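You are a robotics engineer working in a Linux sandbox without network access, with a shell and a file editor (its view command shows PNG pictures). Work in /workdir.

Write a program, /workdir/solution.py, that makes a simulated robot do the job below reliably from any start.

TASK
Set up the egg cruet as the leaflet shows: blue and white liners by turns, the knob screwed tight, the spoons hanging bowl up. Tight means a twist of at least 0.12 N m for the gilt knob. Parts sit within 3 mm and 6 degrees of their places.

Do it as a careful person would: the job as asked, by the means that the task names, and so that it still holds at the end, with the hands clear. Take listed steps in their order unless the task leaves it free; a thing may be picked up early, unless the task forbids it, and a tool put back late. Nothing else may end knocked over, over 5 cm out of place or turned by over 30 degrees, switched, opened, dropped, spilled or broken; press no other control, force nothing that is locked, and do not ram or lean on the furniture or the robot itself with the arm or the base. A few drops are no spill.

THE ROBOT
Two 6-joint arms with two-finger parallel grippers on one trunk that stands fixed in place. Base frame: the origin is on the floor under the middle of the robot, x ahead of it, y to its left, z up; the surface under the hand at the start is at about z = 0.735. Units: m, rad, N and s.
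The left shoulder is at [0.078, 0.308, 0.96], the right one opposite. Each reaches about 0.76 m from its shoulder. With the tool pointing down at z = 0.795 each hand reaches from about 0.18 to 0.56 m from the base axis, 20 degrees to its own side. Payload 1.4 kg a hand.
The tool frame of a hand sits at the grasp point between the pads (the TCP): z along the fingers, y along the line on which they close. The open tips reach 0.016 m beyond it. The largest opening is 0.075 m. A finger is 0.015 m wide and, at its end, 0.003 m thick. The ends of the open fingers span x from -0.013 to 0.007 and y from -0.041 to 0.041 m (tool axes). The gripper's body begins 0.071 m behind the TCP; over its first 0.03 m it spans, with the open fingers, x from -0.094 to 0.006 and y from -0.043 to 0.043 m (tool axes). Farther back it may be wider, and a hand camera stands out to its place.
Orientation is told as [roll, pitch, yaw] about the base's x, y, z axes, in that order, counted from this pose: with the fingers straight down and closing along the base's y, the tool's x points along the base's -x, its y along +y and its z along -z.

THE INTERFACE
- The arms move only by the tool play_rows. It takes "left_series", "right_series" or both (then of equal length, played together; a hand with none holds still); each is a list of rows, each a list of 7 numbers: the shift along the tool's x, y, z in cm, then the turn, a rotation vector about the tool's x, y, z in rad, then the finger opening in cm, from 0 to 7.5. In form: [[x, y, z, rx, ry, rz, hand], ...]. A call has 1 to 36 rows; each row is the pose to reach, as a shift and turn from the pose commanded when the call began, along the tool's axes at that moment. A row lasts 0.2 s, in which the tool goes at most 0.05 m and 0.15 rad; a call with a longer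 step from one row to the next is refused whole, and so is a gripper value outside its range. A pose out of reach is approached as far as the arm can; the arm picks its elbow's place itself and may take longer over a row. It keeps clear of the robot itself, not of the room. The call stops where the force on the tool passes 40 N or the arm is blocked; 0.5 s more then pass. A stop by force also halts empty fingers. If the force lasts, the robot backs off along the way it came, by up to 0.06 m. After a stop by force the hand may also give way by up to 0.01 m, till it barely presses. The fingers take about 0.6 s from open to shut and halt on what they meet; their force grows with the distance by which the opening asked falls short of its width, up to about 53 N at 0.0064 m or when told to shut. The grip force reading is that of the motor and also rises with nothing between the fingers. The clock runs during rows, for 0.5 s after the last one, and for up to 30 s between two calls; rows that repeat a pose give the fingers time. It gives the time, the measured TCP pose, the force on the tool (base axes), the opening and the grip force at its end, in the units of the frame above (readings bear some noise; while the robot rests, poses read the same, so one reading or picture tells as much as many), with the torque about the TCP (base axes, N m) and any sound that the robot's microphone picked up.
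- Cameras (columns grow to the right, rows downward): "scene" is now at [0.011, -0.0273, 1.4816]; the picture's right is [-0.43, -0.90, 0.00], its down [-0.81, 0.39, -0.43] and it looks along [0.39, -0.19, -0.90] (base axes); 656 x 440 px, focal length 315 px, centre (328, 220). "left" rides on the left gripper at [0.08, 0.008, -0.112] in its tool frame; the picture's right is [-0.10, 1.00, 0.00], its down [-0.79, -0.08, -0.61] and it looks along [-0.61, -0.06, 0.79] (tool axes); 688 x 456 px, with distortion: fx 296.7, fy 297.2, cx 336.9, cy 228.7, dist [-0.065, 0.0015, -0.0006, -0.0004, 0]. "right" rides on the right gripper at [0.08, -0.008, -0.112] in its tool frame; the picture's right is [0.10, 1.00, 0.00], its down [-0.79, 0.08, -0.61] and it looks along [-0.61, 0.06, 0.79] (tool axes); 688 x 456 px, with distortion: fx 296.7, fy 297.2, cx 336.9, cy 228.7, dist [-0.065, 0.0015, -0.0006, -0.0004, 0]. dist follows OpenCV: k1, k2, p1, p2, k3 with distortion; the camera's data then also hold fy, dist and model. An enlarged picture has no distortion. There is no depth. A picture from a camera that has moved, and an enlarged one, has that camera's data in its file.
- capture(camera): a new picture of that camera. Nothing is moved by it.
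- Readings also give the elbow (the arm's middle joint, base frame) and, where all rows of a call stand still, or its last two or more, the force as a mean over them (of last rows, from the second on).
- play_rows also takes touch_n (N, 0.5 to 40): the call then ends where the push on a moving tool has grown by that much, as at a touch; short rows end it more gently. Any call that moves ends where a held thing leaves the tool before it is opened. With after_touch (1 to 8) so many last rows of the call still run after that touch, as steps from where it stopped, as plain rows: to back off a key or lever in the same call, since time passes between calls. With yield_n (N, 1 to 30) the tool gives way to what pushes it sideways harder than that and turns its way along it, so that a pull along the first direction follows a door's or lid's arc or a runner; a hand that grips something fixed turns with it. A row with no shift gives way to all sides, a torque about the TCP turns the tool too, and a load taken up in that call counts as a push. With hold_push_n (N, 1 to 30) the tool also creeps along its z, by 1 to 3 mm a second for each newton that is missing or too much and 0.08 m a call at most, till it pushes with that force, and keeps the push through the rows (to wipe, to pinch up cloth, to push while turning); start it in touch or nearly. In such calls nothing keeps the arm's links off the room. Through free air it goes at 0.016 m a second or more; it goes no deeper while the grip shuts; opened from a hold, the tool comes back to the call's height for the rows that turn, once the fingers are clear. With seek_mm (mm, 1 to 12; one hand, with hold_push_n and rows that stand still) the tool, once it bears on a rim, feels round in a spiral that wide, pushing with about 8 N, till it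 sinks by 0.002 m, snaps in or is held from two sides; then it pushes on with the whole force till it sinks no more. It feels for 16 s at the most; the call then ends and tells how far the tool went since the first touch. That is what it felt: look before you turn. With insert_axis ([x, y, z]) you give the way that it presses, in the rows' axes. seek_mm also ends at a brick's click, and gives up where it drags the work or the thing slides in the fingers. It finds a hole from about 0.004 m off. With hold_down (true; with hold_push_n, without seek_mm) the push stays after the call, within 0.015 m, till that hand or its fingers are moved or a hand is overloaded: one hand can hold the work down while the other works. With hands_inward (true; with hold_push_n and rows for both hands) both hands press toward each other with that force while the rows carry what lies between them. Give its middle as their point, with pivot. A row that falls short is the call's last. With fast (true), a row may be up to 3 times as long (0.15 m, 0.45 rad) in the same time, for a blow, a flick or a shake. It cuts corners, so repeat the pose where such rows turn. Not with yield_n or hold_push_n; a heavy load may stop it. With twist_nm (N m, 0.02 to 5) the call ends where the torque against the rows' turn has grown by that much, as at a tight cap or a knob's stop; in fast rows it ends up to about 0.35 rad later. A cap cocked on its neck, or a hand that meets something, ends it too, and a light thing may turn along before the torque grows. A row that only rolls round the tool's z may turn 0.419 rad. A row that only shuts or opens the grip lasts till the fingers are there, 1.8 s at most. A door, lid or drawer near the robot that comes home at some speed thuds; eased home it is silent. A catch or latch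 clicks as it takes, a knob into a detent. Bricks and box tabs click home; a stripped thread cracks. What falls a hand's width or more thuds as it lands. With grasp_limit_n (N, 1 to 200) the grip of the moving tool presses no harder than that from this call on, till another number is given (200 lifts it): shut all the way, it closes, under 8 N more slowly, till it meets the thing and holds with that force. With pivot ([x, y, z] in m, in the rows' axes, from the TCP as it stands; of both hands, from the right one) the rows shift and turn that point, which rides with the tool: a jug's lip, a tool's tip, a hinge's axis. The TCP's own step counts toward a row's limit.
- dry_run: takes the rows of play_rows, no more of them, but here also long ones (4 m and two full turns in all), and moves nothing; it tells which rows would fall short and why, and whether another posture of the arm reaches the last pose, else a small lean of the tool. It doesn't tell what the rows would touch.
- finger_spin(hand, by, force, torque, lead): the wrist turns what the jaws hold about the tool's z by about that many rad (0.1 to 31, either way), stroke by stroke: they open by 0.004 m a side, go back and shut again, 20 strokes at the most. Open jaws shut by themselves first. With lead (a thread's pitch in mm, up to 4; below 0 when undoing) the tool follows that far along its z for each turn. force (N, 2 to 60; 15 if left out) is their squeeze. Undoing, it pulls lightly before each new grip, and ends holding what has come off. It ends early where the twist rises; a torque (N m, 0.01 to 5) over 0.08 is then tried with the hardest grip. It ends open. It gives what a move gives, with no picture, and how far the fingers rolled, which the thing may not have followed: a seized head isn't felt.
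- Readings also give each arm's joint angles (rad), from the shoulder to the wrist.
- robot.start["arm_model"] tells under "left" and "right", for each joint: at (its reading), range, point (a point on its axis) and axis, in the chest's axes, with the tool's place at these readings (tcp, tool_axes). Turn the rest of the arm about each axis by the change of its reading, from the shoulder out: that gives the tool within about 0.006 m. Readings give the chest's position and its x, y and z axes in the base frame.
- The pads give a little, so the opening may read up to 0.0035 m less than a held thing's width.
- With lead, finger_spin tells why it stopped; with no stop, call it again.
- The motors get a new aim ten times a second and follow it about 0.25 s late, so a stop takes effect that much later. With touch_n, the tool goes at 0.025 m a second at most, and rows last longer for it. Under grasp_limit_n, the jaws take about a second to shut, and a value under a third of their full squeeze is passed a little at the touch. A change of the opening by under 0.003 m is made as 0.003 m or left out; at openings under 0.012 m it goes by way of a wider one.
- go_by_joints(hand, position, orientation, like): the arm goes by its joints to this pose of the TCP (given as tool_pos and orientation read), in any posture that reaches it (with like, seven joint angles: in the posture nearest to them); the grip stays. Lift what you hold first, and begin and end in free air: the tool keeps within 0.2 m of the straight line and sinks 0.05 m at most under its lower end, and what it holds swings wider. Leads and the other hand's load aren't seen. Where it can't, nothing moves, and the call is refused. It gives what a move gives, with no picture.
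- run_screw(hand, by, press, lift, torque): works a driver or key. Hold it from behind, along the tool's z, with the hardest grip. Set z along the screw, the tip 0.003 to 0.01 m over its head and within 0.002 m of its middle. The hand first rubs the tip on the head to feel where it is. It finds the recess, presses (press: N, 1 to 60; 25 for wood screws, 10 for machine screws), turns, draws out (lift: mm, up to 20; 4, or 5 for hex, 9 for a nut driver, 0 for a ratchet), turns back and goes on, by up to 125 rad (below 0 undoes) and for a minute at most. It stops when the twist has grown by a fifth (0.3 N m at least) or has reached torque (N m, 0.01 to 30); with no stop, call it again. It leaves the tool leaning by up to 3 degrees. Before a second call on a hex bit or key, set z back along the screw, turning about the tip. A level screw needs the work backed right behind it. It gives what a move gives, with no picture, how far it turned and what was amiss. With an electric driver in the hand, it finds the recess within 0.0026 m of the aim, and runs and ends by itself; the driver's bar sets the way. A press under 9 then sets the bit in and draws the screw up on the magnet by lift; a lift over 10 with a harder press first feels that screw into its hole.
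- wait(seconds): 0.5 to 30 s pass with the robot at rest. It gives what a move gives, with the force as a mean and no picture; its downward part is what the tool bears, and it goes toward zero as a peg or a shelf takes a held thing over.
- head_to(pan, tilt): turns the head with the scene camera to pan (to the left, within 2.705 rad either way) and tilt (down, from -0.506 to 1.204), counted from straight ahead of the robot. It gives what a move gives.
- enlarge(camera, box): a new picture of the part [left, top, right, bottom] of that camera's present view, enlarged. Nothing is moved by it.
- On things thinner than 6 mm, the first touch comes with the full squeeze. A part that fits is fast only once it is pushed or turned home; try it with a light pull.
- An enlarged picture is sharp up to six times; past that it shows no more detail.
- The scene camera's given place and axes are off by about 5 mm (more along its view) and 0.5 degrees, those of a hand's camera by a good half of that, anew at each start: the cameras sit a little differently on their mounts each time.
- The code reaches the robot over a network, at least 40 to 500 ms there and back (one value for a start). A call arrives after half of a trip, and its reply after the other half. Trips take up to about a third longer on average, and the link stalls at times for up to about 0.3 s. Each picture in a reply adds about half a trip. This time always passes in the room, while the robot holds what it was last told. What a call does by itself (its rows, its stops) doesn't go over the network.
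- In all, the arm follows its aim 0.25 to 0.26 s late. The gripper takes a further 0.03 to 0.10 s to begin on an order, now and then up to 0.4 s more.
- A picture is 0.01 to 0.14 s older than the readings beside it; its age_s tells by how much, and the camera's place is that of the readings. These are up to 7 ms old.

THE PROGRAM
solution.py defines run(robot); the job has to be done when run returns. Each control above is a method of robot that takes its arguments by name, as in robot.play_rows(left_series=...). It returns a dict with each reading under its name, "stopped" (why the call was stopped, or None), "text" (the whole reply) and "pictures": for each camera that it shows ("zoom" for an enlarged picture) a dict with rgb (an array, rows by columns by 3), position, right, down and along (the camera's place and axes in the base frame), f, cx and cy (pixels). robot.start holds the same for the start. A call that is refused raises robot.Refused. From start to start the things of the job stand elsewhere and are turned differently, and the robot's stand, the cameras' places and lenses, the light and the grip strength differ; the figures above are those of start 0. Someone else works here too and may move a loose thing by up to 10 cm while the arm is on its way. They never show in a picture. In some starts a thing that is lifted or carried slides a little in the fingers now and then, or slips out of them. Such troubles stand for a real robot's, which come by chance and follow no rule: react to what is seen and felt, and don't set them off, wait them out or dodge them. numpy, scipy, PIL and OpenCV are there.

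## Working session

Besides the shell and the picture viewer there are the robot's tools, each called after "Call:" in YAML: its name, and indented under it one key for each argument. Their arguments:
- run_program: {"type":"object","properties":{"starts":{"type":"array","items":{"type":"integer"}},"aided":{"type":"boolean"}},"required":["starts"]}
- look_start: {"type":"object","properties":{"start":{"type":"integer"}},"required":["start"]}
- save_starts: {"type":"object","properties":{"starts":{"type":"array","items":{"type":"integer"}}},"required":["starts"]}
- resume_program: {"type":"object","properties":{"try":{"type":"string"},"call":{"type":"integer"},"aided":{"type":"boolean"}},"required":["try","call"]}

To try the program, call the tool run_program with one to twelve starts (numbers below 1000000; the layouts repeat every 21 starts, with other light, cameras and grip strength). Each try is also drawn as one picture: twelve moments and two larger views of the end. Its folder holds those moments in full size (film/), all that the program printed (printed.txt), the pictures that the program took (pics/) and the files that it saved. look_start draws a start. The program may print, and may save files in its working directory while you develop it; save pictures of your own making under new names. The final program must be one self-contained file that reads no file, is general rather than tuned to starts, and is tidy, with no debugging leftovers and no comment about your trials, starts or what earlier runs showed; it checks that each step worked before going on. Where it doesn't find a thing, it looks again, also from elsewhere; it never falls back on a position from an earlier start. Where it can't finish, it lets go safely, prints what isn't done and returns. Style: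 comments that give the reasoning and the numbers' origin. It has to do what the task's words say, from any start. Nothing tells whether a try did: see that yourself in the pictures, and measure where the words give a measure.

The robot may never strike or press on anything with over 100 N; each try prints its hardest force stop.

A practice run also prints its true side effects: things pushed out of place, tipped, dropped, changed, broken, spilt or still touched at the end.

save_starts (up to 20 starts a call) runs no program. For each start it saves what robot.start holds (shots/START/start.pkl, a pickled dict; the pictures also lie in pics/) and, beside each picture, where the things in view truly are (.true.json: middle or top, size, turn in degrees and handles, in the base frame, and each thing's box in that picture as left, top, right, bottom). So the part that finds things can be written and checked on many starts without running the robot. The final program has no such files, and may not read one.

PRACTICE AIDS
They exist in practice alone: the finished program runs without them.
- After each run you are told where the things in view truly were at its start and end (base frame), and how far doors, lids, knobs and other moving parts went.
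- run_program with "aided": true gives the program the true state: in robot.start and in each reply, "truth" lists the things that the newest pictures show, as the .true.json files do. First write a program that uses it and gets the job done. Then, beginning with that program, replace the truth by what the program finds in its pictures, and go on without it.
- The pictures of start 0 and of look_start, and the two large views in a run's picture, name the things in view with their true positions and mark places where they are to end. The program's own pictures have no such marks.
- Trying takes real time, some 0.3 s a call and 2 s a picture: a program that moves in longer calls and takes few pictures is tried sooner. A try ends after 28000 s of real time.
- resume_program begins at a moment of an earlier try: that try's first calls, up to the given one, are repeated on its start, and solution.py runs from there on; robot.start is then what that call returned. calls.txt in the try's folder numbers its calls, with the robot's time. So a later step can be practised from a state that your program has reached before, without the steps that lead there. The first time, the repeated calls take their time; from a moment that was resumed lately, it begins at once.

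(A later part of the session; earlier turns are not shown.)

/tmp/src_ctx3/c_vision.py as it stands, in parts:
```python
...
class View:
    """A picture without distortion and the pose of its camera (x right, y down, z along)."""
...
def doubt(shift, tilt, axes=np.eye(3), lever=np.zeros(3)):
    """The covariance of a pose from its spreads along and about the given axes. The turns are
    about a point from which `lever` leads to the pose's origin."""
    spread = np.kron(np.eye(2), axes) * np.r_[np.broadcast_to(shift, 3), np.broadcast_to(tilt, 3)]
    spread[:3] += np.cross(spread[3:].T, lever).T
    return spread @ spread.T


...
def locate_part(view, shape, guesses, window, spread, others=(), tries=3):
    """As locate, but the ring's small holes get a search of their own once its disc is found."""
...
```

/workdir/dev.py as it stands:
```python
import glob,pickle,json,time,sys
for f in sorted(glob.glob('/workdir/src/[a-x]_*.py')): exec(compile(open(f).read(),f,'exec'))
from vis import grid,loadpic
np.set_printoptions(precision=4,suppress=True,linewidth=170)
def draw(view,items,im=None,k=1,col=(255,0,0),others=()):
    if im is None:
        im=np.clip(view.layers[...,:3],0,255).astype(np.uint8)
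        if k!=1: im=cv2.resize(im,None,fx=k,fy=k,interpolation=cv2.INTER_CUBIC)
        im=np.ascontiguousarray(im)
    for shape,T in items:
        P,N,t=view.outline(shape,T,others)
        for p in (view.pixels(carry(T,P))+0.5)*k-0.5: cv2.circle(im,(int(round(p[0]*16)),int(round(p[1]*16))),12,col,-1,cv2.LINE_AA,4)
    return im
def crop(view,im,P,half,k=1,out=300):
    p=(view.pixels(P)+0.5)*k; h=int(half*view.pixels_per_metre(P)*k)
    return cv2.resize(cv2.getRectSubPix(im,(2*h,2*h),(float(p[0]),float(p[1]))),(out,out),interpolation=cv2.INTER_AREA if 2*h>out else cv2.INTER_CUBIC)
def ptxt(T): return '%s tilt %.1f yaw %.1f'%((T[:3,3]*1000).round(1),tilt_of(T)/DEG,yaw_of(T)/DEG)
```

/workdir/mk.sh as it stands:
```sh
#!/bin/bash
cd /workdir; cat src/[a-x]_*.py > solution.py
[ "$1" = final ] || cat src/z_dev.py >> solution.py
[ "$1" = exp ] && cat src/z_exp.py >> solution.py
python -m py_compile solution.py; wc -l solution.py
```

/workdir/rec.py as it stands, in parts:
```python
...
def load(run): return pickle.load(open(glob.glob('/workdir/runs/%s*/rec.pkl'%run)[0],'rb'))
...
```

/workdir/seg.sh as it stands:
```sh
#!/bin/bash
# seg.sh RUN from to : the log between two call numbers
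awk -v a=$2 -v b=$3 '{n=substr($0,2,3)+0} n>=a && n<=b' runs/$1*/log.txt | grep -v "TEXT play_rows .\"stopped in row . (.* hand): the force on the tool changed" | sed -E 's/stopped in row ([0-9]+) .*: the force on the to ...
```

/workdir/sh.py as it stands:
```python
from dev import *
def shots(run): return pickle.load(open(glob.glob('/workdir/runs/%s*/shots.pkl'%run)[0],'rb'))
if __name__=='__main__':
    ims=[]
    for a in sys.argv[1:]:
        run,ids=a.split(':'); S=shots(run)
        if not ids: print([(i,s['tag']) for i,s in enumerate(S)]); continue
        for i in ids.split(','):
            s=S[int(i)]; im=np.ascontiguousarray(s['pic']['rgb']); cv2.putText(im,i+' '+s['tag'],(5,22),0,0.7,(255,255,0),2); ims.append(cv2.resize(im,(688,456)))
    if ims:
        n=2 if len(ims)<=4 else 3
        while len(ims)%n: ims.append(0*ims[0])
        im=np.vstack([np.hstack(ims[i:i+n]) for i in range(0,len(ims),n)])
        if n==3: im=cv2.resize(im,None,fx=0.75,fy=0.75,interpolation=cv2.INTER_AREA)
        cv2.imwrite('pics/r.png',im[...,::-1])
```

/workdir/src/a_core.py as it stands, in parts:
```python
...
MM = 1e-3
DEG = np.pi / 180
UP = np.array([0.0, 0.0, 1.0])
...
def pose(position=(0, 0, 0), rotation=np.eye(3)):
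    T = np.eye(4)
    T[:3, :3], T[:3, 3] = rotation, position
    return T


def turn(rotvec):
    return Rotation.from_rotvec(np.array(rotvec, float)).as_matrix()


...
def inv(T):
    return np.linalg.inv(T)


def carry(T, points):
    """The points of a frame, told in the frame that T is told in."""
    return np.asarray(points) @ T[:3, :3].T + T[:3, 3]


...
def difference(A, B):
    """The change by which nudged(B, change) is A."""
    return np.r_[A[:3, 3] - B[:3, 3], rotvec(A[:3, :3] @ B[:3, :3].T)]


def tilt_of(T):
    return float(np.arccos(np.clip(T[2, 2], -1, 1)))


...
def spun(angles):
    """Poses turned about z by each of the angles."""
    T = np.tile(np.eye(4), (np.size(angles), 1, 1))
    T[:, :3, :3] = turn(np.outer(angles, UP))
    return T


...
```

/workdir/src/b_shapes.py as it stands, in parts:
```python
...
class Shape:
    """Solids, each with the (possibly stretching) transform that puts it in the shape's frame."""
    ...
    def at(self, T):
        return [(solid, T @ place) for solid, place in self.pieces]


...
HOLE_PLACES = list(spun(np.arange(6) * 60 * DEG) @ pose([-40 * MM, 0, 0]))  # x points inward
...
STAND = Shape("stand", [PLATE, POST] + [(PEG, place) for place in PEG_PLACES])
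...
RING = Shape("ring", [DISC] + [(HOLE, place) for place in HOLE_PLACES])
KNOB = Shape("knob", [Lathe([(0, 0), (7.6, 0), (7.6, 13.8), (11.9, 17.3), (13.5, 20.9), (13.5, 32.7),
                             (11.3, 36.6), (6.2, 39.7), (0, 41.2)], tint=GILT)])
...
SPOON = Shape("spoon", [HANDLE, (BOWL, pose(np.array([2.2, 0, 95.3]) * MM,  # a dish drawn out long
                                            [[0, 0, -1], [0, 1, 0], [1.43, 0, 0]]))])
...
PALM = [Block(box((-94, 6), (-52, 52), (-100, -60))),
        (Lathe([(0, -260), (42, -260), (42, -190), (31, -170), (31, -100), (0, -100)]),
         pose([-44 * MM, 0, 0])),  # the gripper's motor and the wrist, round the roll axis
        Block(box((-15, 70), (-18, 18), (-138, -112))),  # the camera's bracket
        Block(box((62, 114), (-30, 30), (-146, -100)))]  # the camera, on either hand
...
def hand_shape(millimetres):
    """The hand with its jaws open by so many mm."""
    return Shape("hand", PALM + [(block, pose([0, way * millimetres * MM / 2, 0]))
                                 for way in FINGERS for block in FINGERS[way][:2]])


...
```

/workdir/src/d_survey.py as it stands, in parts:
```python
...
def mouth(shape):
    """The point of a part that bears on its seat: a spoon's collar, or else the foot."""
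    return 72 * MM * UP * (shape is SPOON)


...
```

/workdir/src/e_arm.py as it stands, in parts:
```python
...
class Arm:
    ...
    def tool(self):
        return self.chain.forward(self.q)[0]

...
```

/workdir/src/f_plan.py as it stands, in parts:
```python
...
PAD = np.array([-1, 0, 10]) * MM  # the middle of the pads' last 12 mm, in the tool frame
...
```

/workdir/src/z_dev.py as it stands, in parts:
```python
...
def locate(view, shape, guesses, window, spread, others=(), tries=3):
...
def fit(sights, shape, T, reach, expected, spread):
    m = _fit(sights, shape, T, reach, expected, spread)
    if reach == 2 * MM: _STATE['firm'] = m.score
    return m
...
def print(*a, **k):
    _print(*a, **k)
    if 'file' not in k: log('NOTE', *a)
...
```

```bash
cd /workdir && python brief.py 022 -s | cut -c1-420
```

```text
== 022_start12

   29 SURVEY missing {} new ring[ 538.9 -188.   745.7] t6.1 y39; knob[ 507.8 -482.   758.2] t89.1 y131
67 ring r c0.13 p15 .77 .77 L-1.1 .88 .75 .76 .88 .75 .75 L1.5 .78 .78 ok [-0.7 -0.9 0.2] [-0. -0.4 60. ] firm 0.59 play -0.1
92 knob r c3.25 p85 RELAY .46 L2.2 |put down .40 L4.2
   109 SURVEY missing {} new knob[ 424.9 -381.7  759.9] t87.2 y-91
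109 knob r c0.89 p50 .57 L0.5 .77 .61 .75 .58 L7.5 |missed .75 .61 .76 .52 L1.1 .79 .49 ok [-0.2 0.2 -0.7] [-0.5 -0.1 60.1] firm 0.37 play -0.1 .67 .55 L0.5 .76 .62 L0.4 .70 .61 L-1.0 .70 .60 L0.1 .70 .55 L-1.5 .68 .54 L-0.9 .69 .50 L-1.9 .67 .51 L-2.0 .72 .56 L-0.9 .77 .56 L0.5 .70 .65 L0.1 .77 .58 L-0.7 .79 .62 L-0.8 .72 .59 L0.2 .69 .42 L-1.2 !play_rows ['stopped in row 12 (right hand): the torque grew by the amou
267 spoon l c0.99 p25 t-90 .69 .66 L0.6 .80 .81 .74 .76 .80 .76 .79 .79 L10.7 |missed .78 .81 .82 .83 .81 .78 .78 .79 L9.7 |missed .80 .80 .81 .81 .78 .83 .81 .82 L1.0 .80 .83 .82 .81 L-0.1 .73 .56 ok [-0.1 -0. -0. ] [-0. 0.1 -1.7] firm 0.56 play 0.1
325 spoon l c1.39 p40 t60 .66 .67 L-0.3 .69 .84 .80 .79 .67 .80 .77 .80 L2.3 .67 .70 .73 .72 L-0.7 .54 .62 ok [-0.8 -0.1 -0.2] [-0.2 -0.3 -3.1] firm 0.51 play 0.5
360 spoon r c1.50 p25 t75 .60 .60 L0.5 .60 .77 .71 .73 .61 .65 .75 .76 L8.2 |missed .61 .76 .75 .75 .62 .79 .75 .78 L8.1 |missed .62 .73 .74 .77 .62 .77 .74 .73 L-1.2 .61 .67 .73 .73 L1.9 .59 .60 ok [ 0.1 -0.5 0.1] [ 0. -0.1 -81.4] firm 0.56 play 4.3
418 spoon l c1.00 p25 t75 .74 .67 L1.5 .61 .74 .77 .77 .61 .77 .78 .78 L9.3 |missed .62 .77 .79 .80 .60 .79 .74 .73 L8.5 |missed .63 .77 .69 .75 .63 .74 .73 .73 L1.8 .60 .73 .74 .74 L1.2 .55 .59 ok [-0.6 -0. 0.2] [-1.2 0.2 1.9] firm 0.57 play 6.1
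474 spoon r c0.79 p20 t90 .82 .55 L-1.3 .56 .80 .78 .78 .56 .81 .81 .81 L1.9 .58 .70 .74 .76 L2.0 .53 .46 ok [ 0.1 -0.2 -0.1] [-0.2 -1.1 1.9] firm 0.41 play 8.0
509 spoon r c0.78 p5 t-75 .71 .63 L1.1 .57 .69 .75 .65 .57 .80 .69 .72 L12.9 |missed .52 .68 .81 .80 .55 .76 .68 .70 L13.7 |missed .50 .70 .79 .80 .53 .69 .68 .71 L14.0 |missed .49 .74 .64 .67 .56 .72 .69 .71 L-1.3 .53 .77 .80 .80 L1.0 .63 .61 ok [-0. 0.3 -0.2] [ 0.5 -0.7 -1.7] firm 0.57 play 7.7
  END 577 calls 1088 s
== 022_start14

   28 SURVEY missing {} new knob[ 606.3 -406.4  750.8] t87.5 y-44
66 ring r c0.21 p25 .65 .63 L1.0 .91 .58 .59 .90 .58 .59 L7.4 .83 .66 ok [-0.1 -0.8 -0.2] [ 0.5 -0.6 60. ] firm 0.70 play -1.1
93 knob r c3.26 p115 RELAY .42 L-3.1 |put down .40 L4.0
   111 SURVEY missing {} new knob[ 440.9 -404.9  752.4] t85.1 y-91
111 knob r c0.66 p50 .53 L0.6 .71 .60 .68 .58 L6.3 |missed .67 .59 .70 .52 L5.3 .65 .59 OFF [-0.1 -0.7 -1.5] [-4.3 9.2 30.1] firm 0.46 play -1.1 |Trying again: the knob does not sit as it should.
   142 SURVEY missing {} new knob[ 473.9 -106.7  850.3] t10.1 y30
142 knob r c0.09 p20 .39 L0.2 .76 .41 .72 .38 L-0.5 .71 .49 ok [0. 0.1 1.7] [-0.6 -0. 30. ] firm 0.52 play -1.1 .74 .49 L1.8 .62 .52 L-0.9 .63 .52 L-1.8 .65 .52 L-0.3 .64 .49 L0.3 .72 .45 L0.8 .64 .52 L-0.5 .64 .49 L1.9 .64 .52 L-1.2 .77 .48 L-1.8 !play_rows ['stopped in row 3 (right hand): the torque grew by the amount asked; the commanded pose is now the measured one'] .65 .50 L3.0 |wait 0.0 0.01 |wait -0.01 0.01 |
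293 spoon r c3.26 p50 t75 .60 .65 L-0.8 .61 .68 .69 .69 .64 .64 .59 .68 L-0.3 .64 .68 .64 .65 |missed .63 .71 .68 .70 .59 .65 .60 .69 L12.4 |missed .63 .66 .67 .73 .61 .70 .66 .70 L12.0 |missed .64 .72 .77 .79 .64 .68 .69 .70 L-0.8 .68 .58 .63 .63 L0.8 .56 .67 ok [ 0.4 0.4 -1.5] [ 0.2 0.5 178.4] firm 0.63 play 1.0
367 spoon r c3.08 p50 t0 .61 .63 L-0.7 .57 .67 .70 .68 .61 .58 .68 .67 L11.3 |missed .61 .68 .68 .68 .59 .63 .67 .67 L10.9 |missed .58 .65 .68 .68 .53 .59 .67 .68 L11.5 |missed .51 .58 .61 .65 .55 .45 .61 .62 L11.2 |missed |Trying again: the spoon does not go onto its seat. .57 .59 .66 .66 .60 .59 .58 .56 L1.9 .61 .55 .63 .62 |missed .64 .51 .58 .57 .67 .48 .63 .63 L0.1 .66 .52 .58 .58 L1.2 .62 .34 OFF [19.6 -0.9 11.
   481 SURVEY missing {} new spoon[441.5 -97.8 786.1] t11.2 y-4
 |Trying again: no hand can bring the spoon to its place. |Trying again: no hand can bring the spoon to its place. |Trying again: no hand can bring the spoon to its place. |Trying again: no hand can bring the spoon to its place. |Trying again: no hand can bring the spoon to its place.
   <run_path>.Trouble: no hand can bring the spoon to its place
 |lution.py", line 1635, in move_a_part
   <run_path>.Trouble: no hand can bring the spoon to its place

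  END 501 calls 886 s
== 022_start3

   35 SURVEY missing {} new cup[571.4 299.2 742.2] t15.8 y-0; knob[ 536.8 -355.   740.9] t9.3 y-0
73 ring r c0.09 p10 .70 .70 L-1.7 .93 .78 .78 .89 .80 .80 L2.0 .88 .76 ok [ 0.1 -0.8 0. ] [-0. -0.4 60. ] firm 0.77 play -0.2
98 knob r c0.06 p15 .23 |Trying again: the knob is not where it was.
   108 SURVEY missing {} new knob[ 536.8 -355.1  740.9] t9.3 y-0
108 knob r c0.06 p15 .22 |Trying again: the knob is not where it was.
   118 SURVEY missing {} new knob[ 536.7 -355.   741.1] t9.3 y-0
118 knob r c0.78 p20 .22 |Trying again: the knob is not where it was.
   128 SURVEY missing {} new knob[ 536.8 -355.   740.9] t9.4 y-0
128 knob r c0.65 p20 .25 |Trying again: the knob is not where it was.
   138 SURVEY missing {} new knob[ 536.7 -355.   741. ] t9.4 y-0
138 knob r c2.02 p30 .25 |Trying again: the knob is not where it was.
   148 SURVEY missing {} new knob[ 536.8 -355.1  740.9] t9.5 y-0
148 knob r c1.28 p30 .24 |Trying again: the knob is not where it was.
   158 SURVEY missing {} new knob[ 536.8 -355.   741. ] t9.3 y-0
158 knob r c2.80 p30 .23 |Trying again: the knob is not where it was.
   168 SURVEY missing {} new knob[ 536.8 -355.   741. ] t9.5 y-0
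168 knob r c3.77 p30 .21
   <run_path>.Trouble: the knob is not where it was
 | "solution.py", line 1798, in g
   <run_path>.Trouble: the knob is not where it was

  END 170 calls 298 s
== 022_start4

   29 SURVEY missing {'knob': 1} new ring[ 629.2 -475.6  746.6] t6.5 y51

   33 SURVEY missing {'knob': 1} new 

   47 SURVEY missing {'knob': 1} new 

   51 SURVEY missing {'knob': 1} new 

   65 SURVEY missing {'knob': 1} new 

   70 SURVEY missing {'knob': 1} new 
70 ring r c0.42 p35 .79 .79 L-2.8 .81 .75 .75 .80 .72 .72 L5.4 .72 .75 ok [-1.5 -0.2 0.1] [-0.1 -0.5 60. ] firm 0.50 play 0.2
   91 SURVEY missing {'knob': 1} new 

   96 SURVEY missing {'knob': 1} new 
 |Trying again: no knob is to be seen. .53 .39 .54 .37 .56 .34 .54 .42
   109 SURVEY missing {} new knob[622.6 156.  762.6] t91.6 y-138
109 knob l c6.66 p90 RELAY .03 |Trying again: the knob is not where it was.
   119 SURVEY missing {'knob': 1} new 
 |Trying again: no knob is to be seen. .62 .36 .44 .33 .56 .41 .56 .32
   132 SURVEY missing {} new knob[622.5 155.1 762.9] t91.6 y-139
132 knob l c8.36 p90 RELAY .03 |Trying again: the knob is not where it was.
   143 SURVEY missing {'knob': 1} new 
 |Trying again: no knob is to be seen. .56 .35 .57 .43 .59 .42 .56 .30
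   156 SURVEY missing {} new knob[623.1 156.1 762.7] t91.5 y-140
156 knob l c9.66 p90 RELAY .03 |Trying again: the knob is not where it was.
   166 SURVEY missing {'knob': 1} new 
 |Trying again: no knob is to be seen. .57 .46 .58 .35 .55 .30 .50 .32
   179 SURVEY missing {} new knob[622.5 153.9 762.6] t92.1 y-139
179 knob l c10.33 p90 RELAY .03
   <run_path>.Trouble: the knob is not where it was
 | "solution.py", line 1798, in g
   <run_path>.Trouble: the knob is not where it was

  END 181 calls 354 s
```

```bash
cd /workdir && cat > ids.py <<'E'
import sys
from rec import *
R=load(sys.argv[1]); nm=sys.argv[2] if len(sys.argv)>2 else None
lo,hi=(int(sys.argv[3]),int(sys.argv[4])) if len(sys.argv)>4 else (0,9999)
for i,r in enumerate(R):
    if (not nm or nm=='-' or r['name']==nm) and lo<=r['n']<=hi: print(i,'n',r['n'],r['name'],'hand' if r['hand'] else 'head','%.2f'%r['score'],(r['pose'][:3,3]*1000).round(1),'t%.0f'%(tilt_of(r['pose'])/DEG))
E
python ids.py 022_start3 knob 0 100; echo; python ids.py 022_start4 knob 0 120
```

```text
34 n 35 knob head 0.56 [ 536.8 -355.   740.9] t9
60 n 100 knob hand 0.23 [ 534.  -363.2  737.9] t10

37 n 47 knob head 0.61 [ 526.3 -523.7  761.5] t85
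44 n 65 knob head 0.59 [ 526.1 -524.   761.2] t84
46 n 70 knob head 0.60 [ 526.2 -523.9  761.4] t85
59 n 96 knob head 0.61 [ 526.1 -523.6  761.7] t85
60 n 98 knob hand 0.53 [661.2  28.4 763.5] t89
61 n 99 knob hand 0.39 [612.1  19.1 762.5] t92
62 n 99 knob hand 0.54 [617.7  90.1 762.3] t95
63 n 100 knob hand 0.37 [646.7 110.8 761.7] t84
64 n 100 knob hand 0.56 [619.  224.9 762.9] t92
65 n 101 knob hand 0.34 [633.1 232.  748.8] t7
66 n 101 knob hand 0.54 [623.3 151.2 762.6] t90
67 n 102 knob hand 0.42 [622.6 156.  762.6] t92
69 n 111 knob hand 0.03 [609.9 167.6 752.6] t92
71 n 119 knob head 0.60 [ 526.4 -524.   761.1] t85
```

```bash
cd /workdir && python rec.py 022_start3 34 34r 60 60r && cp pics/r.png pics/r1.png && python rec.py 022_start4 37 37r 66 67r && cp pics/r.png pics/r2.png
```

```text
(no output)
```

View /workdir/pics/r1.png

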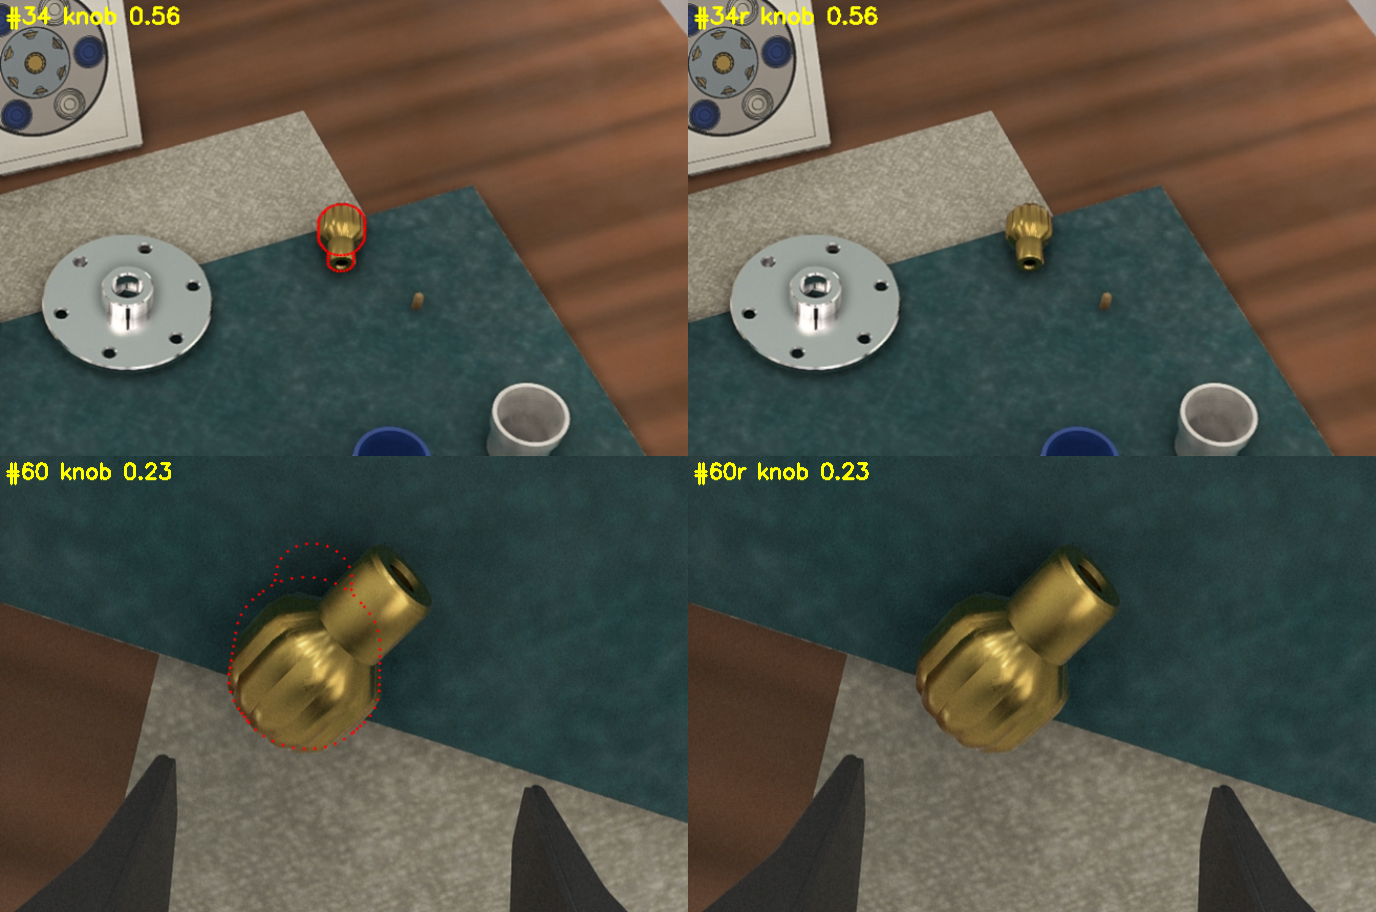

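View /workdir/pics/r2.png

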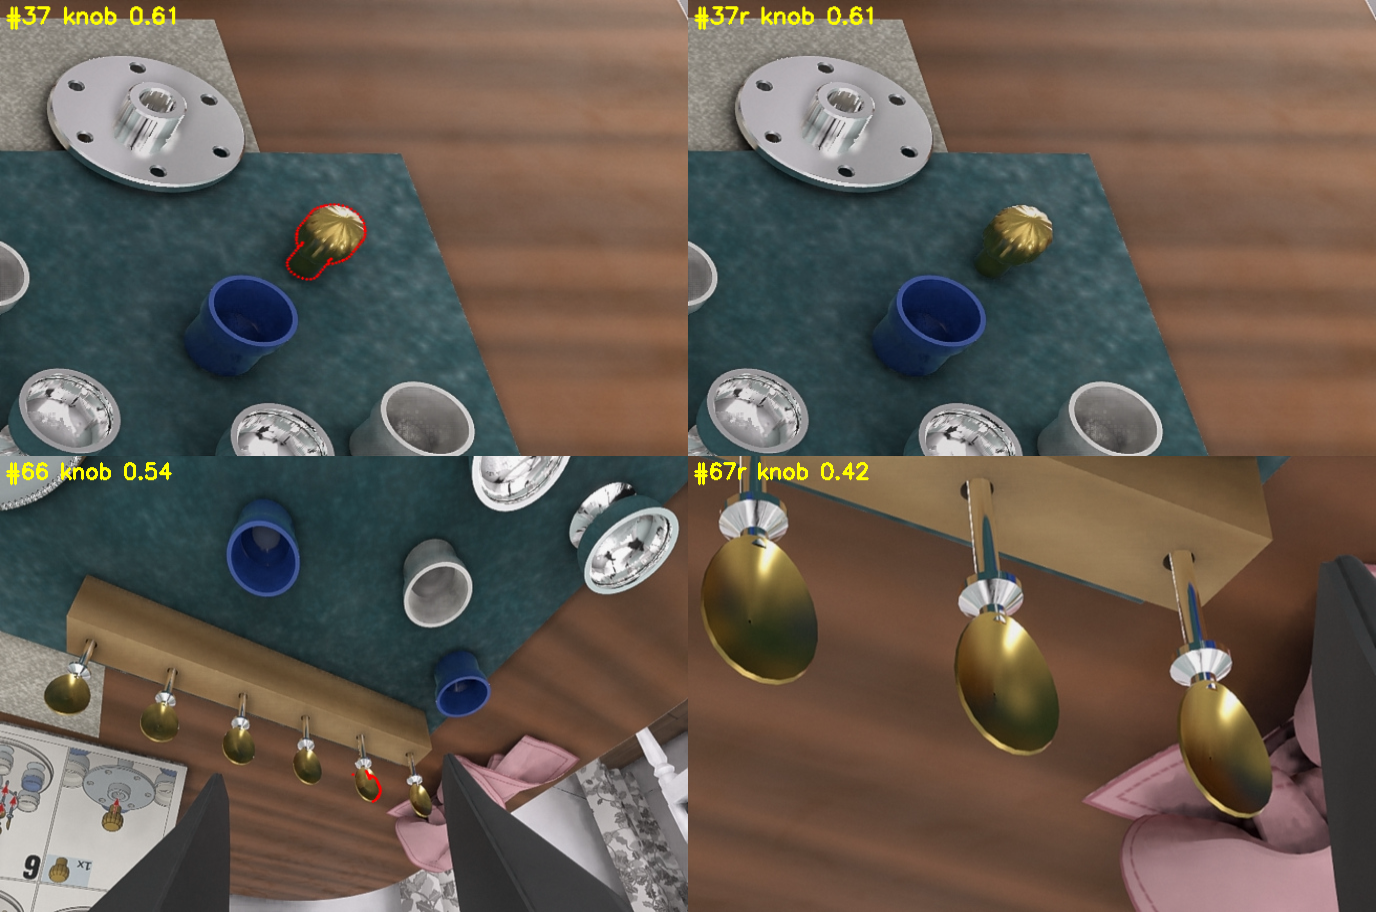

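```bash
cd /workdir && python sh.py 022_start12: 022_start14: ; cat t7.py; ./seg.sh 022_start12 267 325
```

```text
[(0, 'all'), (1, 'collar'), (2, 'ring'), (3, 'other ring'), (4, 'other collar'), (5, 'all'), (6, 'collar'), (7, 'ring'), (8, 'other ring'), (9, 'other collar'), (10, 'all'), (11, 'collar'), (12, 'ring'), (13, 'other ring'), (14, 'other collar'), (15, 'all'), (16, 'collar'), (17, 'ring'), (18, 'other ring'), (19, 'other collar'), (20, 'all'), (21, 'collar'), (22, 'ring'), (23, 'other ring'), (24, 'other collar'), (25, 'all'), (26, 'collar'), (27, 'ring'), (28, 'other ring'), (29, 'other collar')]
[(0, 'all'), (1, 'collar'), (2, 'ring'), (3, 'other ring'), (4, 'other collar'), (5, 'all'), (6, 'collar'), (7, 'ring'), (8, 'other ring'), (9, 'other collar'), (10, 'all'), (11, 'collar'), (12, 'ring'), (13, 'other ring'), (14, 'other collar')]
exec(open('t5.py').read().split("m=fit([(views[i],[])")[0])
tip=np.array([-19.78,-36.24,6.94])*MM; col=np.array([-17.72,-37.1,80.23])*MM
fingers=hand_shape(4).at(tool)[len(PALM):]
def model(R=6.25,rims=(9,),flanks=(3,4,5,6),contours=(8,),L=72,bowl=True,rs=2.15):
    H=Lathe([(0,0),(1.2,0.9),(2.4,3.6),(2.4,7.6),(rs,12),(rs,22),(rs,55),(rs,L),(R,L),(R,L+2),(2.4,L+5.3),(2.4,L+8.6),(0,L+8.6)],rims=list(rims),flanks=list(flanks),contours=list(contours))
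    return Shape('spoon',[H]+SPOON.pieces[1:]*bowl)
axes=tool[:3,:3]; lever=T[:3,3]-carry(tool,PAD)
spread=doubt([4*MM,1*MM,4*MM],[0.03,0.1,0.05],axes,lever)
for name,sh in (('base',model()),('nobowl',model(bowl=False)),('neck',model(rims=(9,10),bowl=False)),('neck+flank',model(rims=(9,10),flanks=(3,4,5,6,10),bowl=False)),('tip',model(flanks=(0,1,2,3,4,5,6),contours=(1,2,8),bowl=False)),('R6.2',model(R=6.2,bowl=False)),('R6.3',model(R=6.3,bowl=False)),('nocont',model(contours=(0,),bowl=False))):
    for ids in ((3,4),(5,)):
        m=fit([(views[i],fingers) for i in ids],sh,T,1.5*MM,T,spread); m=fit([(views[i],fingers) for i in ids],sh,m.pose,0.6*MM,T,spread)
        print(name,ids,'%.2f'%m.score,'tip',((m.pose[:3,3]-tip)*1000).round(1),'col',((carry(m.pose,[0,0,0.074])-col)*1000).round(1),end='   ')
    print()
sh=model(rims=(9,10),flanks=(3,4,5,6,10),bowl=False); m=fit([(views[i],fingers) for i in (3,4)],sh,T,1.5*MM,T,spread); m=fit([(views[i],fingers) for i in (3,4)],sh,m.pose,0.6*MM,T,spread)
v=views[4]; im=np.ascontiguousarray(cv2.resize(v.picture['rgb'],None,fx=4,fy=4,interpolation=cv2.INTER_CUBIC))
P,N,t=v.outline(sh,m.pose,fingers,spacing=0.5*MM)
for p in (v.pixels(carry(m.pose,P))+0.5)*4-0.5: cv2.circle(im,(int(p[0]*16),int(p[1]*16)),32,(255,0,0),-1,cv2.LINE_AA,4)
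cv2.imwrite('pics/r.png',crop(v,im,carry(m.pose,[0,0,0.075]),0.009,4,760)[...,::-1])
267 stand [ 323.6 -143.8 763.7] t0.0 y1
267 SURVEY missing {} new 
267 TAKE spoon left cost 0.99 [451.6 117.5 747.6] t0.3 y1 turn -90 pitch 25 -> [ 283.6 -144.1 781.7] t0.0 y0 seat
268 travel l err [-0.6 0.3 1.6] [ 0. -0.1 -0.4] F [0.1, 0.5, 1.2] w 36.0 
269 #110 rack 0.69 [-1.2 2. -2. ] [ 0.1 -1.8 -0.4]
269 #111 spoon 0.66 [-1.2 1.6 1.3] [0.3 0.8 0.1]
270 sink l err [ 0.1 -0.8 -1.6] [ 0.3 -0. 0.2] F [1.7, -0.2, -0.2] w 36.0 
271 sink l err [-0.6 0.7 0.6] [0.2 0.1 0.2] F [-0.1, 0.4, 0.4] w 36.0 
271 LEFT 0.6
272 jaws w 4.2 f 24.1 F [0.1, 0.3, 0.8]
273 rise l err [-1.5 0.3 -0.7] [ 0.1 0.1 -0.1] F [0.3, -0.1, -1.3] w 4.2 
274 travel l err [-3. 2. -7.] [ 1.1 0.3 -0.2] F [-0.5, 2.0, -0.3] w 4.2 
275 #112 stand 0.80 [ 0.8 -3.3 3.2] [-0.8 0.2 -0.3]
275 #113 spoon 0.81 [-1.2 1.6 -3.4] [2.9 0.8 1.6]
276 HELD [-1.3 -2.3 -1.1] [-1.9 1.1 2.8] firm 0.79
277 #114 ring 0.74 [-1. 1.8 -2.2] [ 0.4 0.1 -0. ]
277 #115 ring 0.76 [-0. 0.1 0.1] [0.1 0. 0. ]
277 play -0.1
278 sink l err [ 1.7 -0.6 1.7] [-0.1 -0.1 0.2] F [0.2, 1.1, -1.4] w 4.2 
279 #116 stand 0.80 [-0.3 -0.9 0.9] [-0.3 0.3 -0.4]
279 #117 spoon 0.76 [ 0.6 -13.7 4.7] [-8.4 -0. -0.5]
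280 HELD [ 0.7 -12.4 3.4] [-6.6 -0.3 -1.7] firm 0.55
281 #118 ring 0.79 [ 0.1 -0. -0.1] [ 0.1 0. -0. ]
281 #119 ring 0.79 [ 0. -0. -0.] [ 0. 0. -0.]
281 play -0.1
282 sink l err [-2.6 6.3 -5.3] [-0.1 0.1 -0.1] F [3.2, -5.6, 1.7] w 4.2 
283 sink l err [-3.3 6.2 0.7] [-0.1 -0.3 0.3] F [-1.0, 0.9, 0.0] w 4.2 
284 sink l err [-2.7 3.8 -3.7] [-0.3 -0.3 -0.1] F [1.7, 0.2, 0.9] w 4.2 
284 LINED [-2.2 3.3 72.3] [-0.3 -0.3 -0.1] target [-0.1 -0.5 1. ] [-0.3 0.3 -0.4]
288 travel r err [-0.2 -1.1 1. ] [-0.1 -0.3 0.6] F [-0.7, 0.1, 0.5] w 75.0 
291 travel r err [ 2.6 -1.3 1.8] [-0.2 0.1 0.4] F [0.4, 1.1, 1.3] w 75.0 
292 sink l err [-1.5 3.7 10.7] [-0.3 0.2 -0.1] F [-1.1, 2.2, 3.7] w 4.2 
292 LEFT 10.7
292 NOTE missed
294 sink l err [-4.4 5.2 -0.8] [-0.5 -0.3 -0.2] F [1.2, -0.7, -0.7] w 4.2 
294 rise l err [-1.1 0.2 1.7] [-0.1 -0.1 -0.2] F [1.2, -0.7, -0.7] w 4.2 
295 #120 stand 0.78 [-1. -1.3 0.8] [-0.4 0.4 -0.4]
295 #121 spoon 0.81 [0.2 8.4 0.2] [6.1 0. 1. ]
296 HELD [ 0.1 8.1 -0.9] [ 6.7 -0. 1.8] firm 0.70
297 #122 ring 0.82 [0.2 0.2 0.2] [ 0.2 -0.1 0.1]
297 #123 ring 0.83 [-0. 0. 0.] [ 0. -0. 0.]
297 play 0.0
298 sink l err [ 1.3 0.7 -3.3] [0.6 0.1 0.4] F [0.2, -0.6, -0.5] w 4.2 
299 #124 stand 0.81 [ 0.7 -0.1 1.2] [-0.4 0.4 -0.2]
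299 #125 spoon 0.78 [-0.2 -4.2 -3. ] [-0.6 0. 0.8]
300 HELD [0.5 4.8 0.5] [ 3.2 -0.3 0.4] firm 0.80
301 #126 ring 0.78 [ 0.1 -0. -0.2] [ 0.1 -0. -0.1]
301 #127 ring 0.79 [-0. 0.1 0.1] [0. 0. 0.]
301 play -0.1
302 sink l err [ 0.2 0.1 -0.5] [ 0.1 0.1 -0.2] F [3.2, -7.9, 1.3] w 4.2 
302 LINED [-0. 0.3 77.5] [ 0.1 0.1 -0.2] target [0.9 0.1 1.3] [-0.4 0.4 -0.2]
303 sink l err [-2. 0.2 9.7] [-0.7 -0.3 0.1] F [3.3, -3.5, 4.6] w 4.2 
303 LEFT 9.7
303 NOTE missed
304 rise l err [-1.7 0.8 3.2] [0.2 0.1 0.1] F [-4.2, 7.4, -3.5] w 4.2 
305 #128 stand 0.80 [-1.2 -0.9 0.6] [-0.3 0.3 -0.2]
305 #129 spoon 0.80 [-0.4 -4.1 -1.4] [-1.7 0.2 0.8]
306 HELD [ 0.4 3.6 -0.4] [ 3. -0.4 0.2] firm 0.76
307 #130 ring 0.81 [ 0. -0.2 -0.3] [ 0. -0. -0.]
307 #131 ring 0.81 [ 0. -0.1 -0.1] [-0. -0. 0.]
307 play -0.0
308 sink l err [ 1.7 0.4 -3.1] [ 0.4 -0.2 0.2] F [-0.2, -0.5, 0.6] w 4.2 
309 #132 stand 0.78 [ 0.9 -0.1 0.9] [-0.5 0.3 0.1]
309 #133 spoon 0.83 [-1. -9. -0.8] [-5.3 0.6 0. ]
310 HELD [-1. -8.1 0. ] [-5.4 0.6 -0.5] firm 0.73
311 #134 ring 0.81 [ 0. -0.2 -0.3] [ 0.1 -0. -0. ]
311 #135 ring 0.82 [ 0. -0. -0.] [ 0. -0. -0.]
311 play -0.1
312 sink l err [ 0.9 0.7 -2.5] [-0.1 0.2 -0.4] F [-0.8, 2.5, -2.0] w 4.2 
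312 LINED [ 0.5 0.5 75.6] [-0.1 0.2 -0.4] target [ 0.6 -3.2 0.7] [-0.5 0.3 0.1]
313 sink l err [-0.6 -0.5 1. ] [ 0.1 -0.2 0.2] F [1.6, -2.0, 0.1] w 4.2 
313 LEFT 1.0
314 #136 stand 0.80 [-1.2 -0.6 1.1] [-0.4 0.3 0.2]
314 #137 spoon 0.83 [0.5 5. 1.3] [ 2.5 -0.2 0.2]
315 HELD [0.6 5.7 0.5] [ 3.8 -0.4 0.3] firm 0.85
316 #138 ring 0.82 [ 0. -0.1 -0.2] [-0. -0. 0.2]
316 #139 ring 0.81 [ 0. -0. -0.] [-0. 0. 0.]
316 play 0.1
317 sink l err [ 1.1 -0.6 -0.1] [-0.2 -0.1 0.1] F [0.8, -0.3, 1.5] w 4.2 
317 LEFT -0.1
318 jaws w 18.3 f 0.1 F [1.2, -1.8, 0.6]
319 rise l err [-0.8 0.4 -1.2] [ 0.3 0.2 -0.1] F [-0.1, 0.9, -0.6] w 18.3 
320 #140 stand 0.73 [-1.2 -0.5 0.9] [-0.5 0.2 2.2]
320 #141 spoon 0.56 [-0.1 0.6 0.7] [11.8 -0.2 -1.9]
320 ENTER spoon ok [-0.1 -0. -0. ] [-0. 0.1 -1.7] firm 0.56 play 0.1
321 travel l err [0.2 0.1 0.4] [ 0.1 -0. 0.1] F [-1.2, -3.0, -1.9] w 18.3 
325 stand [ 323.6 -143.8 763.7] t0.0 y1
325 SURVEY missing {} new 
325 TAKE spoon left cost 1.39 [451.1 167.5 747.7] t0.3 y1 turn 60 pitch 40 -> [ 363.6 -143.3 781.7] t0.0 y-179 seat
```

```bash
cd /workdir && python sh.py 022_start12:0,3,4,10,13,14 022_start14:5,8,9
```

```text
(no output)
```

View /workdir/pics/r.png

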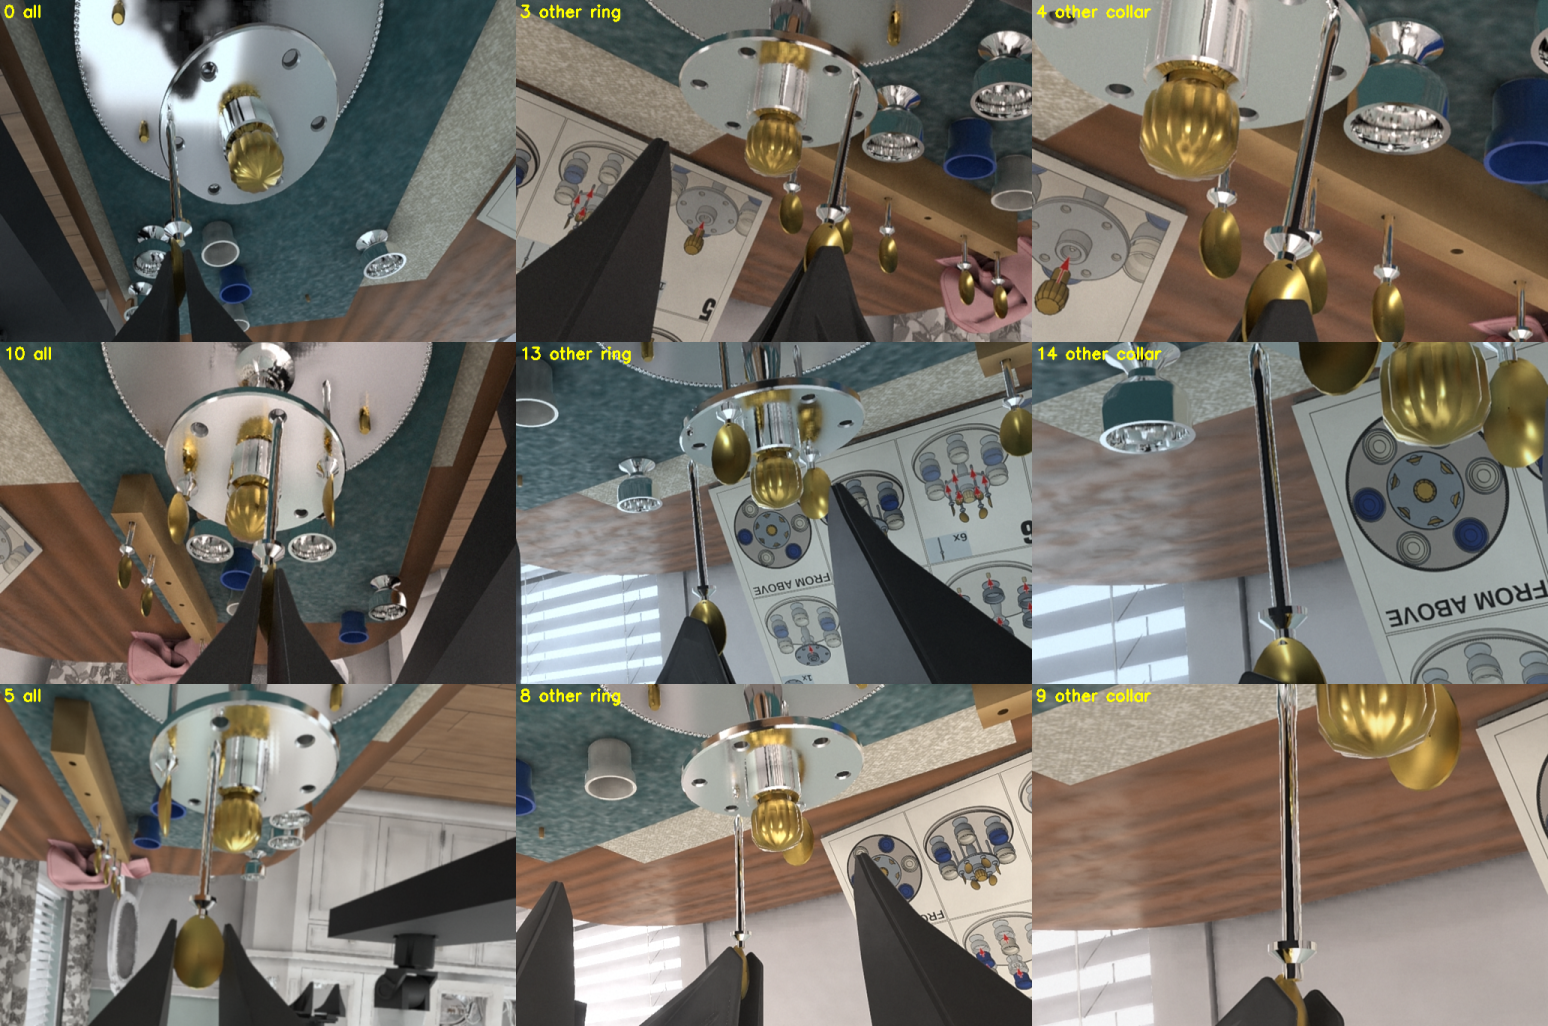

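```bash
cd /workdir && cat dev.py && cat > t8.py <<'E'
from sh import *
import time
ims=[]
for run in ('022_start12','022_start14'):
    S=shots(run)
    for b in range(0,len(S),5):
        s=S[b:b+5]; V=[View(x['pic'],x['camera']) for x in s]
        for v,x in zip(V,s): v.picture=x['pic']
        T=s[0]['T']; stand=s[0]['stand']; tool=s[0]['tool']
        ring=stand@spun(s[0]['play'])[0]@pose(85*MM*UP); knob=stand@pose(91*MM*UP)
        fing=hand_shape(round(s[0]['width']/MM)).at(tool)[len(PALM):]; fing2=hand_shape(75).at(s[3]['tool'])[len(PALM):]
        whole=Shape('w',STAND.pieces+[(a,inv(stand)@P) for a,P in RING.at(ring)+KNOB.at(knob)])
        def dr(v,v2,oth):
            m=locate(v,whole,stand@spun(np.arange(-1,2)*0.03),(0.008,0.008,0.005),doubt(0.004,0.032),oth+SPOON.at(T)); d=m.pose@inv(stand)
            r=locate_part(v2,RING,[d@ring],[2*MM]*3,doubt(1*MM,[0.01,0.01,0.1]),oth+SPOON.at(T)+KNOB.at(d@knob)); return r,m
        ra,ma=dr(V[0],V[2],fing); rh,mh=dr(V[3],V[3],fing2+fing)
        M=ra.pose@inv(rh.pose)
        for v in V[3:]: v.camera=M@v.camera
        f2=[(a,M@P) for a,P in fing2]; hid=KNOB.at(ra.pose@inv(ring)@knob)
        axes=tool[:3,:3]; lever=T[:3,3]-carry(tool,PAD); loose=doubt([4*MM,1*MM,4*MM],[0.03,0.1,0.05],axes,lever)
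        col=pose(carry(T,mouth(SPOON))); sw=[col@pose(rotation=turn(a*DEG*axes[:,1]))@inv(col)@T for a in range(-16,17,1)]
        t0=time.time()
        m=locate(V[4],SPOON,sw,[3*MM]*3,loose,fing+f2+hid); m3=locate(V[3],SPOON,sw,[3*MM]*3,loose,fing+f2+hid)
        j=fit([(V[0],fing+hid),(V[1],fing+hid),(V[4],fing+f2+hid)],SPOON,m.pose,2*MM,m.pose,loose)
        j3=fit([(V[0],fing+hid),(V[3],fing+f2+hid)],SPOON,m3.pose,2*MM,m3.pose,loose)
        holes=carry(ra.pose,[p[:3,3]+5*MM*UP for p in HOLE_PLACES]); h=min(holes-j.pose[:3,3],key=flat)
        print(run,b,'sc %.2f %.2f %.2f %.2f | %.2f %.2f j %.2f'%(ma.score,ra.score,mh.score,rh.score,m.score,m3.score,j.score),'M',(difference(ra.pose,rh.pose)*np.r_[[1000]*3,[1/DEG]*3]).round(1),
          '\n    single err tip',((T-j.pose)[:3,3]*1000).round(1),'col',((carry(T,mouth(SPOON))-carry(j.pose,mouth(SPOON)))*1000).round(1),'wide-close',((j3.pose-j.pose)[:3,3]*1000).round(1),'hole',(h*1000).round(1),'tilt %.1f'%(tilt_of(j.pose)/DEG),'%.1fs'%(time.time()-t0))
        ims.append(cv2.resize(draw(V[4],[(SPOON,j.pose),(RING,ra.pose)],np.ascontiguousarray(V[4].picture['rgb']).copy(),others=fing+f2+hid),(516,342)))
cv2.imwrite('pics/r.png',np.vstack([np.hstack(ims[i:i+3]) for i in (0,3,6)])[...,::-1])
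E
./mk.sh >/dev/null; python t8.py
```

```text
import glob,pickle,json,time,sys
for f in sorted(glob.glob('/workdir/src/[a-x]_*.py')): exec(compile(open(f).read(),f,'exec'))
from vis import grid,loadpic
np.set_printoptions(precision=4,suppress=True,linewidth=170)
def draw(view,items,im=None,k=1,col=(255,0,0),others=()):
    if im is None:
        im=np.clip(view.layers[...,:3],0,255).astype(np.uint8)
        if k!=1: im=cv2.resize(im,None,fx=k,fy=k,interpolation=cv2.INTER_CUBIC)
        im=np.ascontiguousarray(im)
    for shape,T in items:
        P,N,t=view.outline(shape,T,others)
        for p in (view.pixels(carry(T,P))+0.5)*k-0.5: cv2.circle(im,(int(round(p[0]*16)),int(round(p[1]*16))),12,col,-1,cv2.LINE_AA,4)
    return im
def crop(view,im,P,half,k=1,out=300):
    p=(view.pixels(P)+0.5)*k; h=int(half*view.pixels_per_metre(P)*k)
    return cv2.resize(cv2.getRectSubPix(im,(2*h,2*h),(float(p[0]),float(p[1]))),(out,out),interpolation=cv2.INTER_AREA if 2*h>out else cv2.INTER_CUBIC)
def ptxt(T): return '%s tilt %.1f yaw %.1f'%((T[:3,3]*1000).round(1),tilt_of(T)/DEG,yaw_of(T)/DEG)
022_start12 0 sc 0.82 0.85 0.74 0.81 | 0.54 0.58 j 0.49 M [ 1.1  0.3  3.6 -0.2 -0.1 -0.3] 
    single err tip [ -2.3 -12.9  -0.2] col [-0.7 -2.1  0.5] wide-close [-2.4 -3.1  0.3] hole [ -0.4 -15.9  -0.2] tilt 8.2 0.7s
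022_start12 5 sc 0.67 0.74 0.73 0.87 | 0.74 0.74 j 0.83 M [ 1.6  1.4 -0.1 -0.5  0.1 -0.1] 
    single err tip [ 0.7 -2.6 -1.8] col [ 0.7 -2.3 -1.8] wide-close [ 3.9  2.  -1.1] hole [ 0.4 -2.4 -7.9] tilt 0.3 0.6s
022_start12 10 sc 0.69 0.67 0.59 0.63 | 0.56 0.74 j 0.70 M [ 1.8 -0.1 -0.8  0.6 -0.1  1.1] 
    single err tip [ 0.7  3.8 -2.9] col [ 0.5  3.5 -2.9] wide-close [0.2 0.1 0.7] hole [ 1.1  4.  -8.2] tilt 0.2 0.6s
022_start12 15 sc 0.72 0.71 0.65 0.73 | 0.77 0.79 j 0.73 M [ 0.2  2.   0.5 -0.3  0.7 -0.4] 
    single err tip [ 2.7 -0.9 -2.7] col [ 2.  -0.8 -2.7] wide-close [-1.4 -4.   1. ] hole [ 3.  -1.1 -7.8] tilt 0.9 0.6s
022_start12 20 sc 0.72 0.69 0.63 0.63 | 0.77 0.75 j 0.70 M [ 1.  -0.3  1.3  0.5  0.3  0.5] 
    single err tip [-2.  -0.5 -0.2] col [-0.5  0.4 -0.2] wide-close [0.1 0.  0.3] hole [-1.9 -0.3 -3.6] tilt 1.1 0.7s
022_start12 25 sc 0.66 0.63 0.61 0.64 | 0.61 0.69 j 0.42 M [ 0.7 -1.8  1.2  0.3  0.2 -0.4] 
    single err tip [-0.6  1.1  0. ] col [-1.2  2.4  0. ] wide-close [ 1.9 -1.   0. ] hole [-1.1 -0.2 -3.5] tilt 1.1 0.7s
022_start14 0 sc 0.64 0.64 0.73 0.78 | 0.65 0.57 j 0.69 M [ 3.7 -0.2 -0.7  0.8  0.1 -0.1] 
    single err tip [-1.1 -1.2 -0.2] col [-1.2  1.4 -0.1] wide-close [ 0.  -0.2 -0.1] hole [ 1.5 -3.7 -0.9] tilt 3.3 0.6s
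022_start14 5 sc 0.67 0.63 0.67 0.77 | 0.74 0.76 j 0.67 M [ 2.7 -0.8 -1.3  0.7  0.1 -0.4] 
    single err tip [-1.  -2.4 -0.4] col [-1.2  1.8 -0.2] wide-close [ 1.1  0.5 -0.2] hole [-1.1 -3.5 -5.9] tilt 4.0 0.7s
022_start14 10 sc 0.64 0.58 0.69 0.80 | 0.10 0.12 j 0.36 M [ 1.4 -0.3  0.2  0.3  0.3 -0.3] 
    single err tip [23.   0.4  0.6] col [3.1 0.1 3.4] wide-close [3.7 4.  1.1] hole [22.   2.6 -3.6] tilt 16.0 0.7s
```

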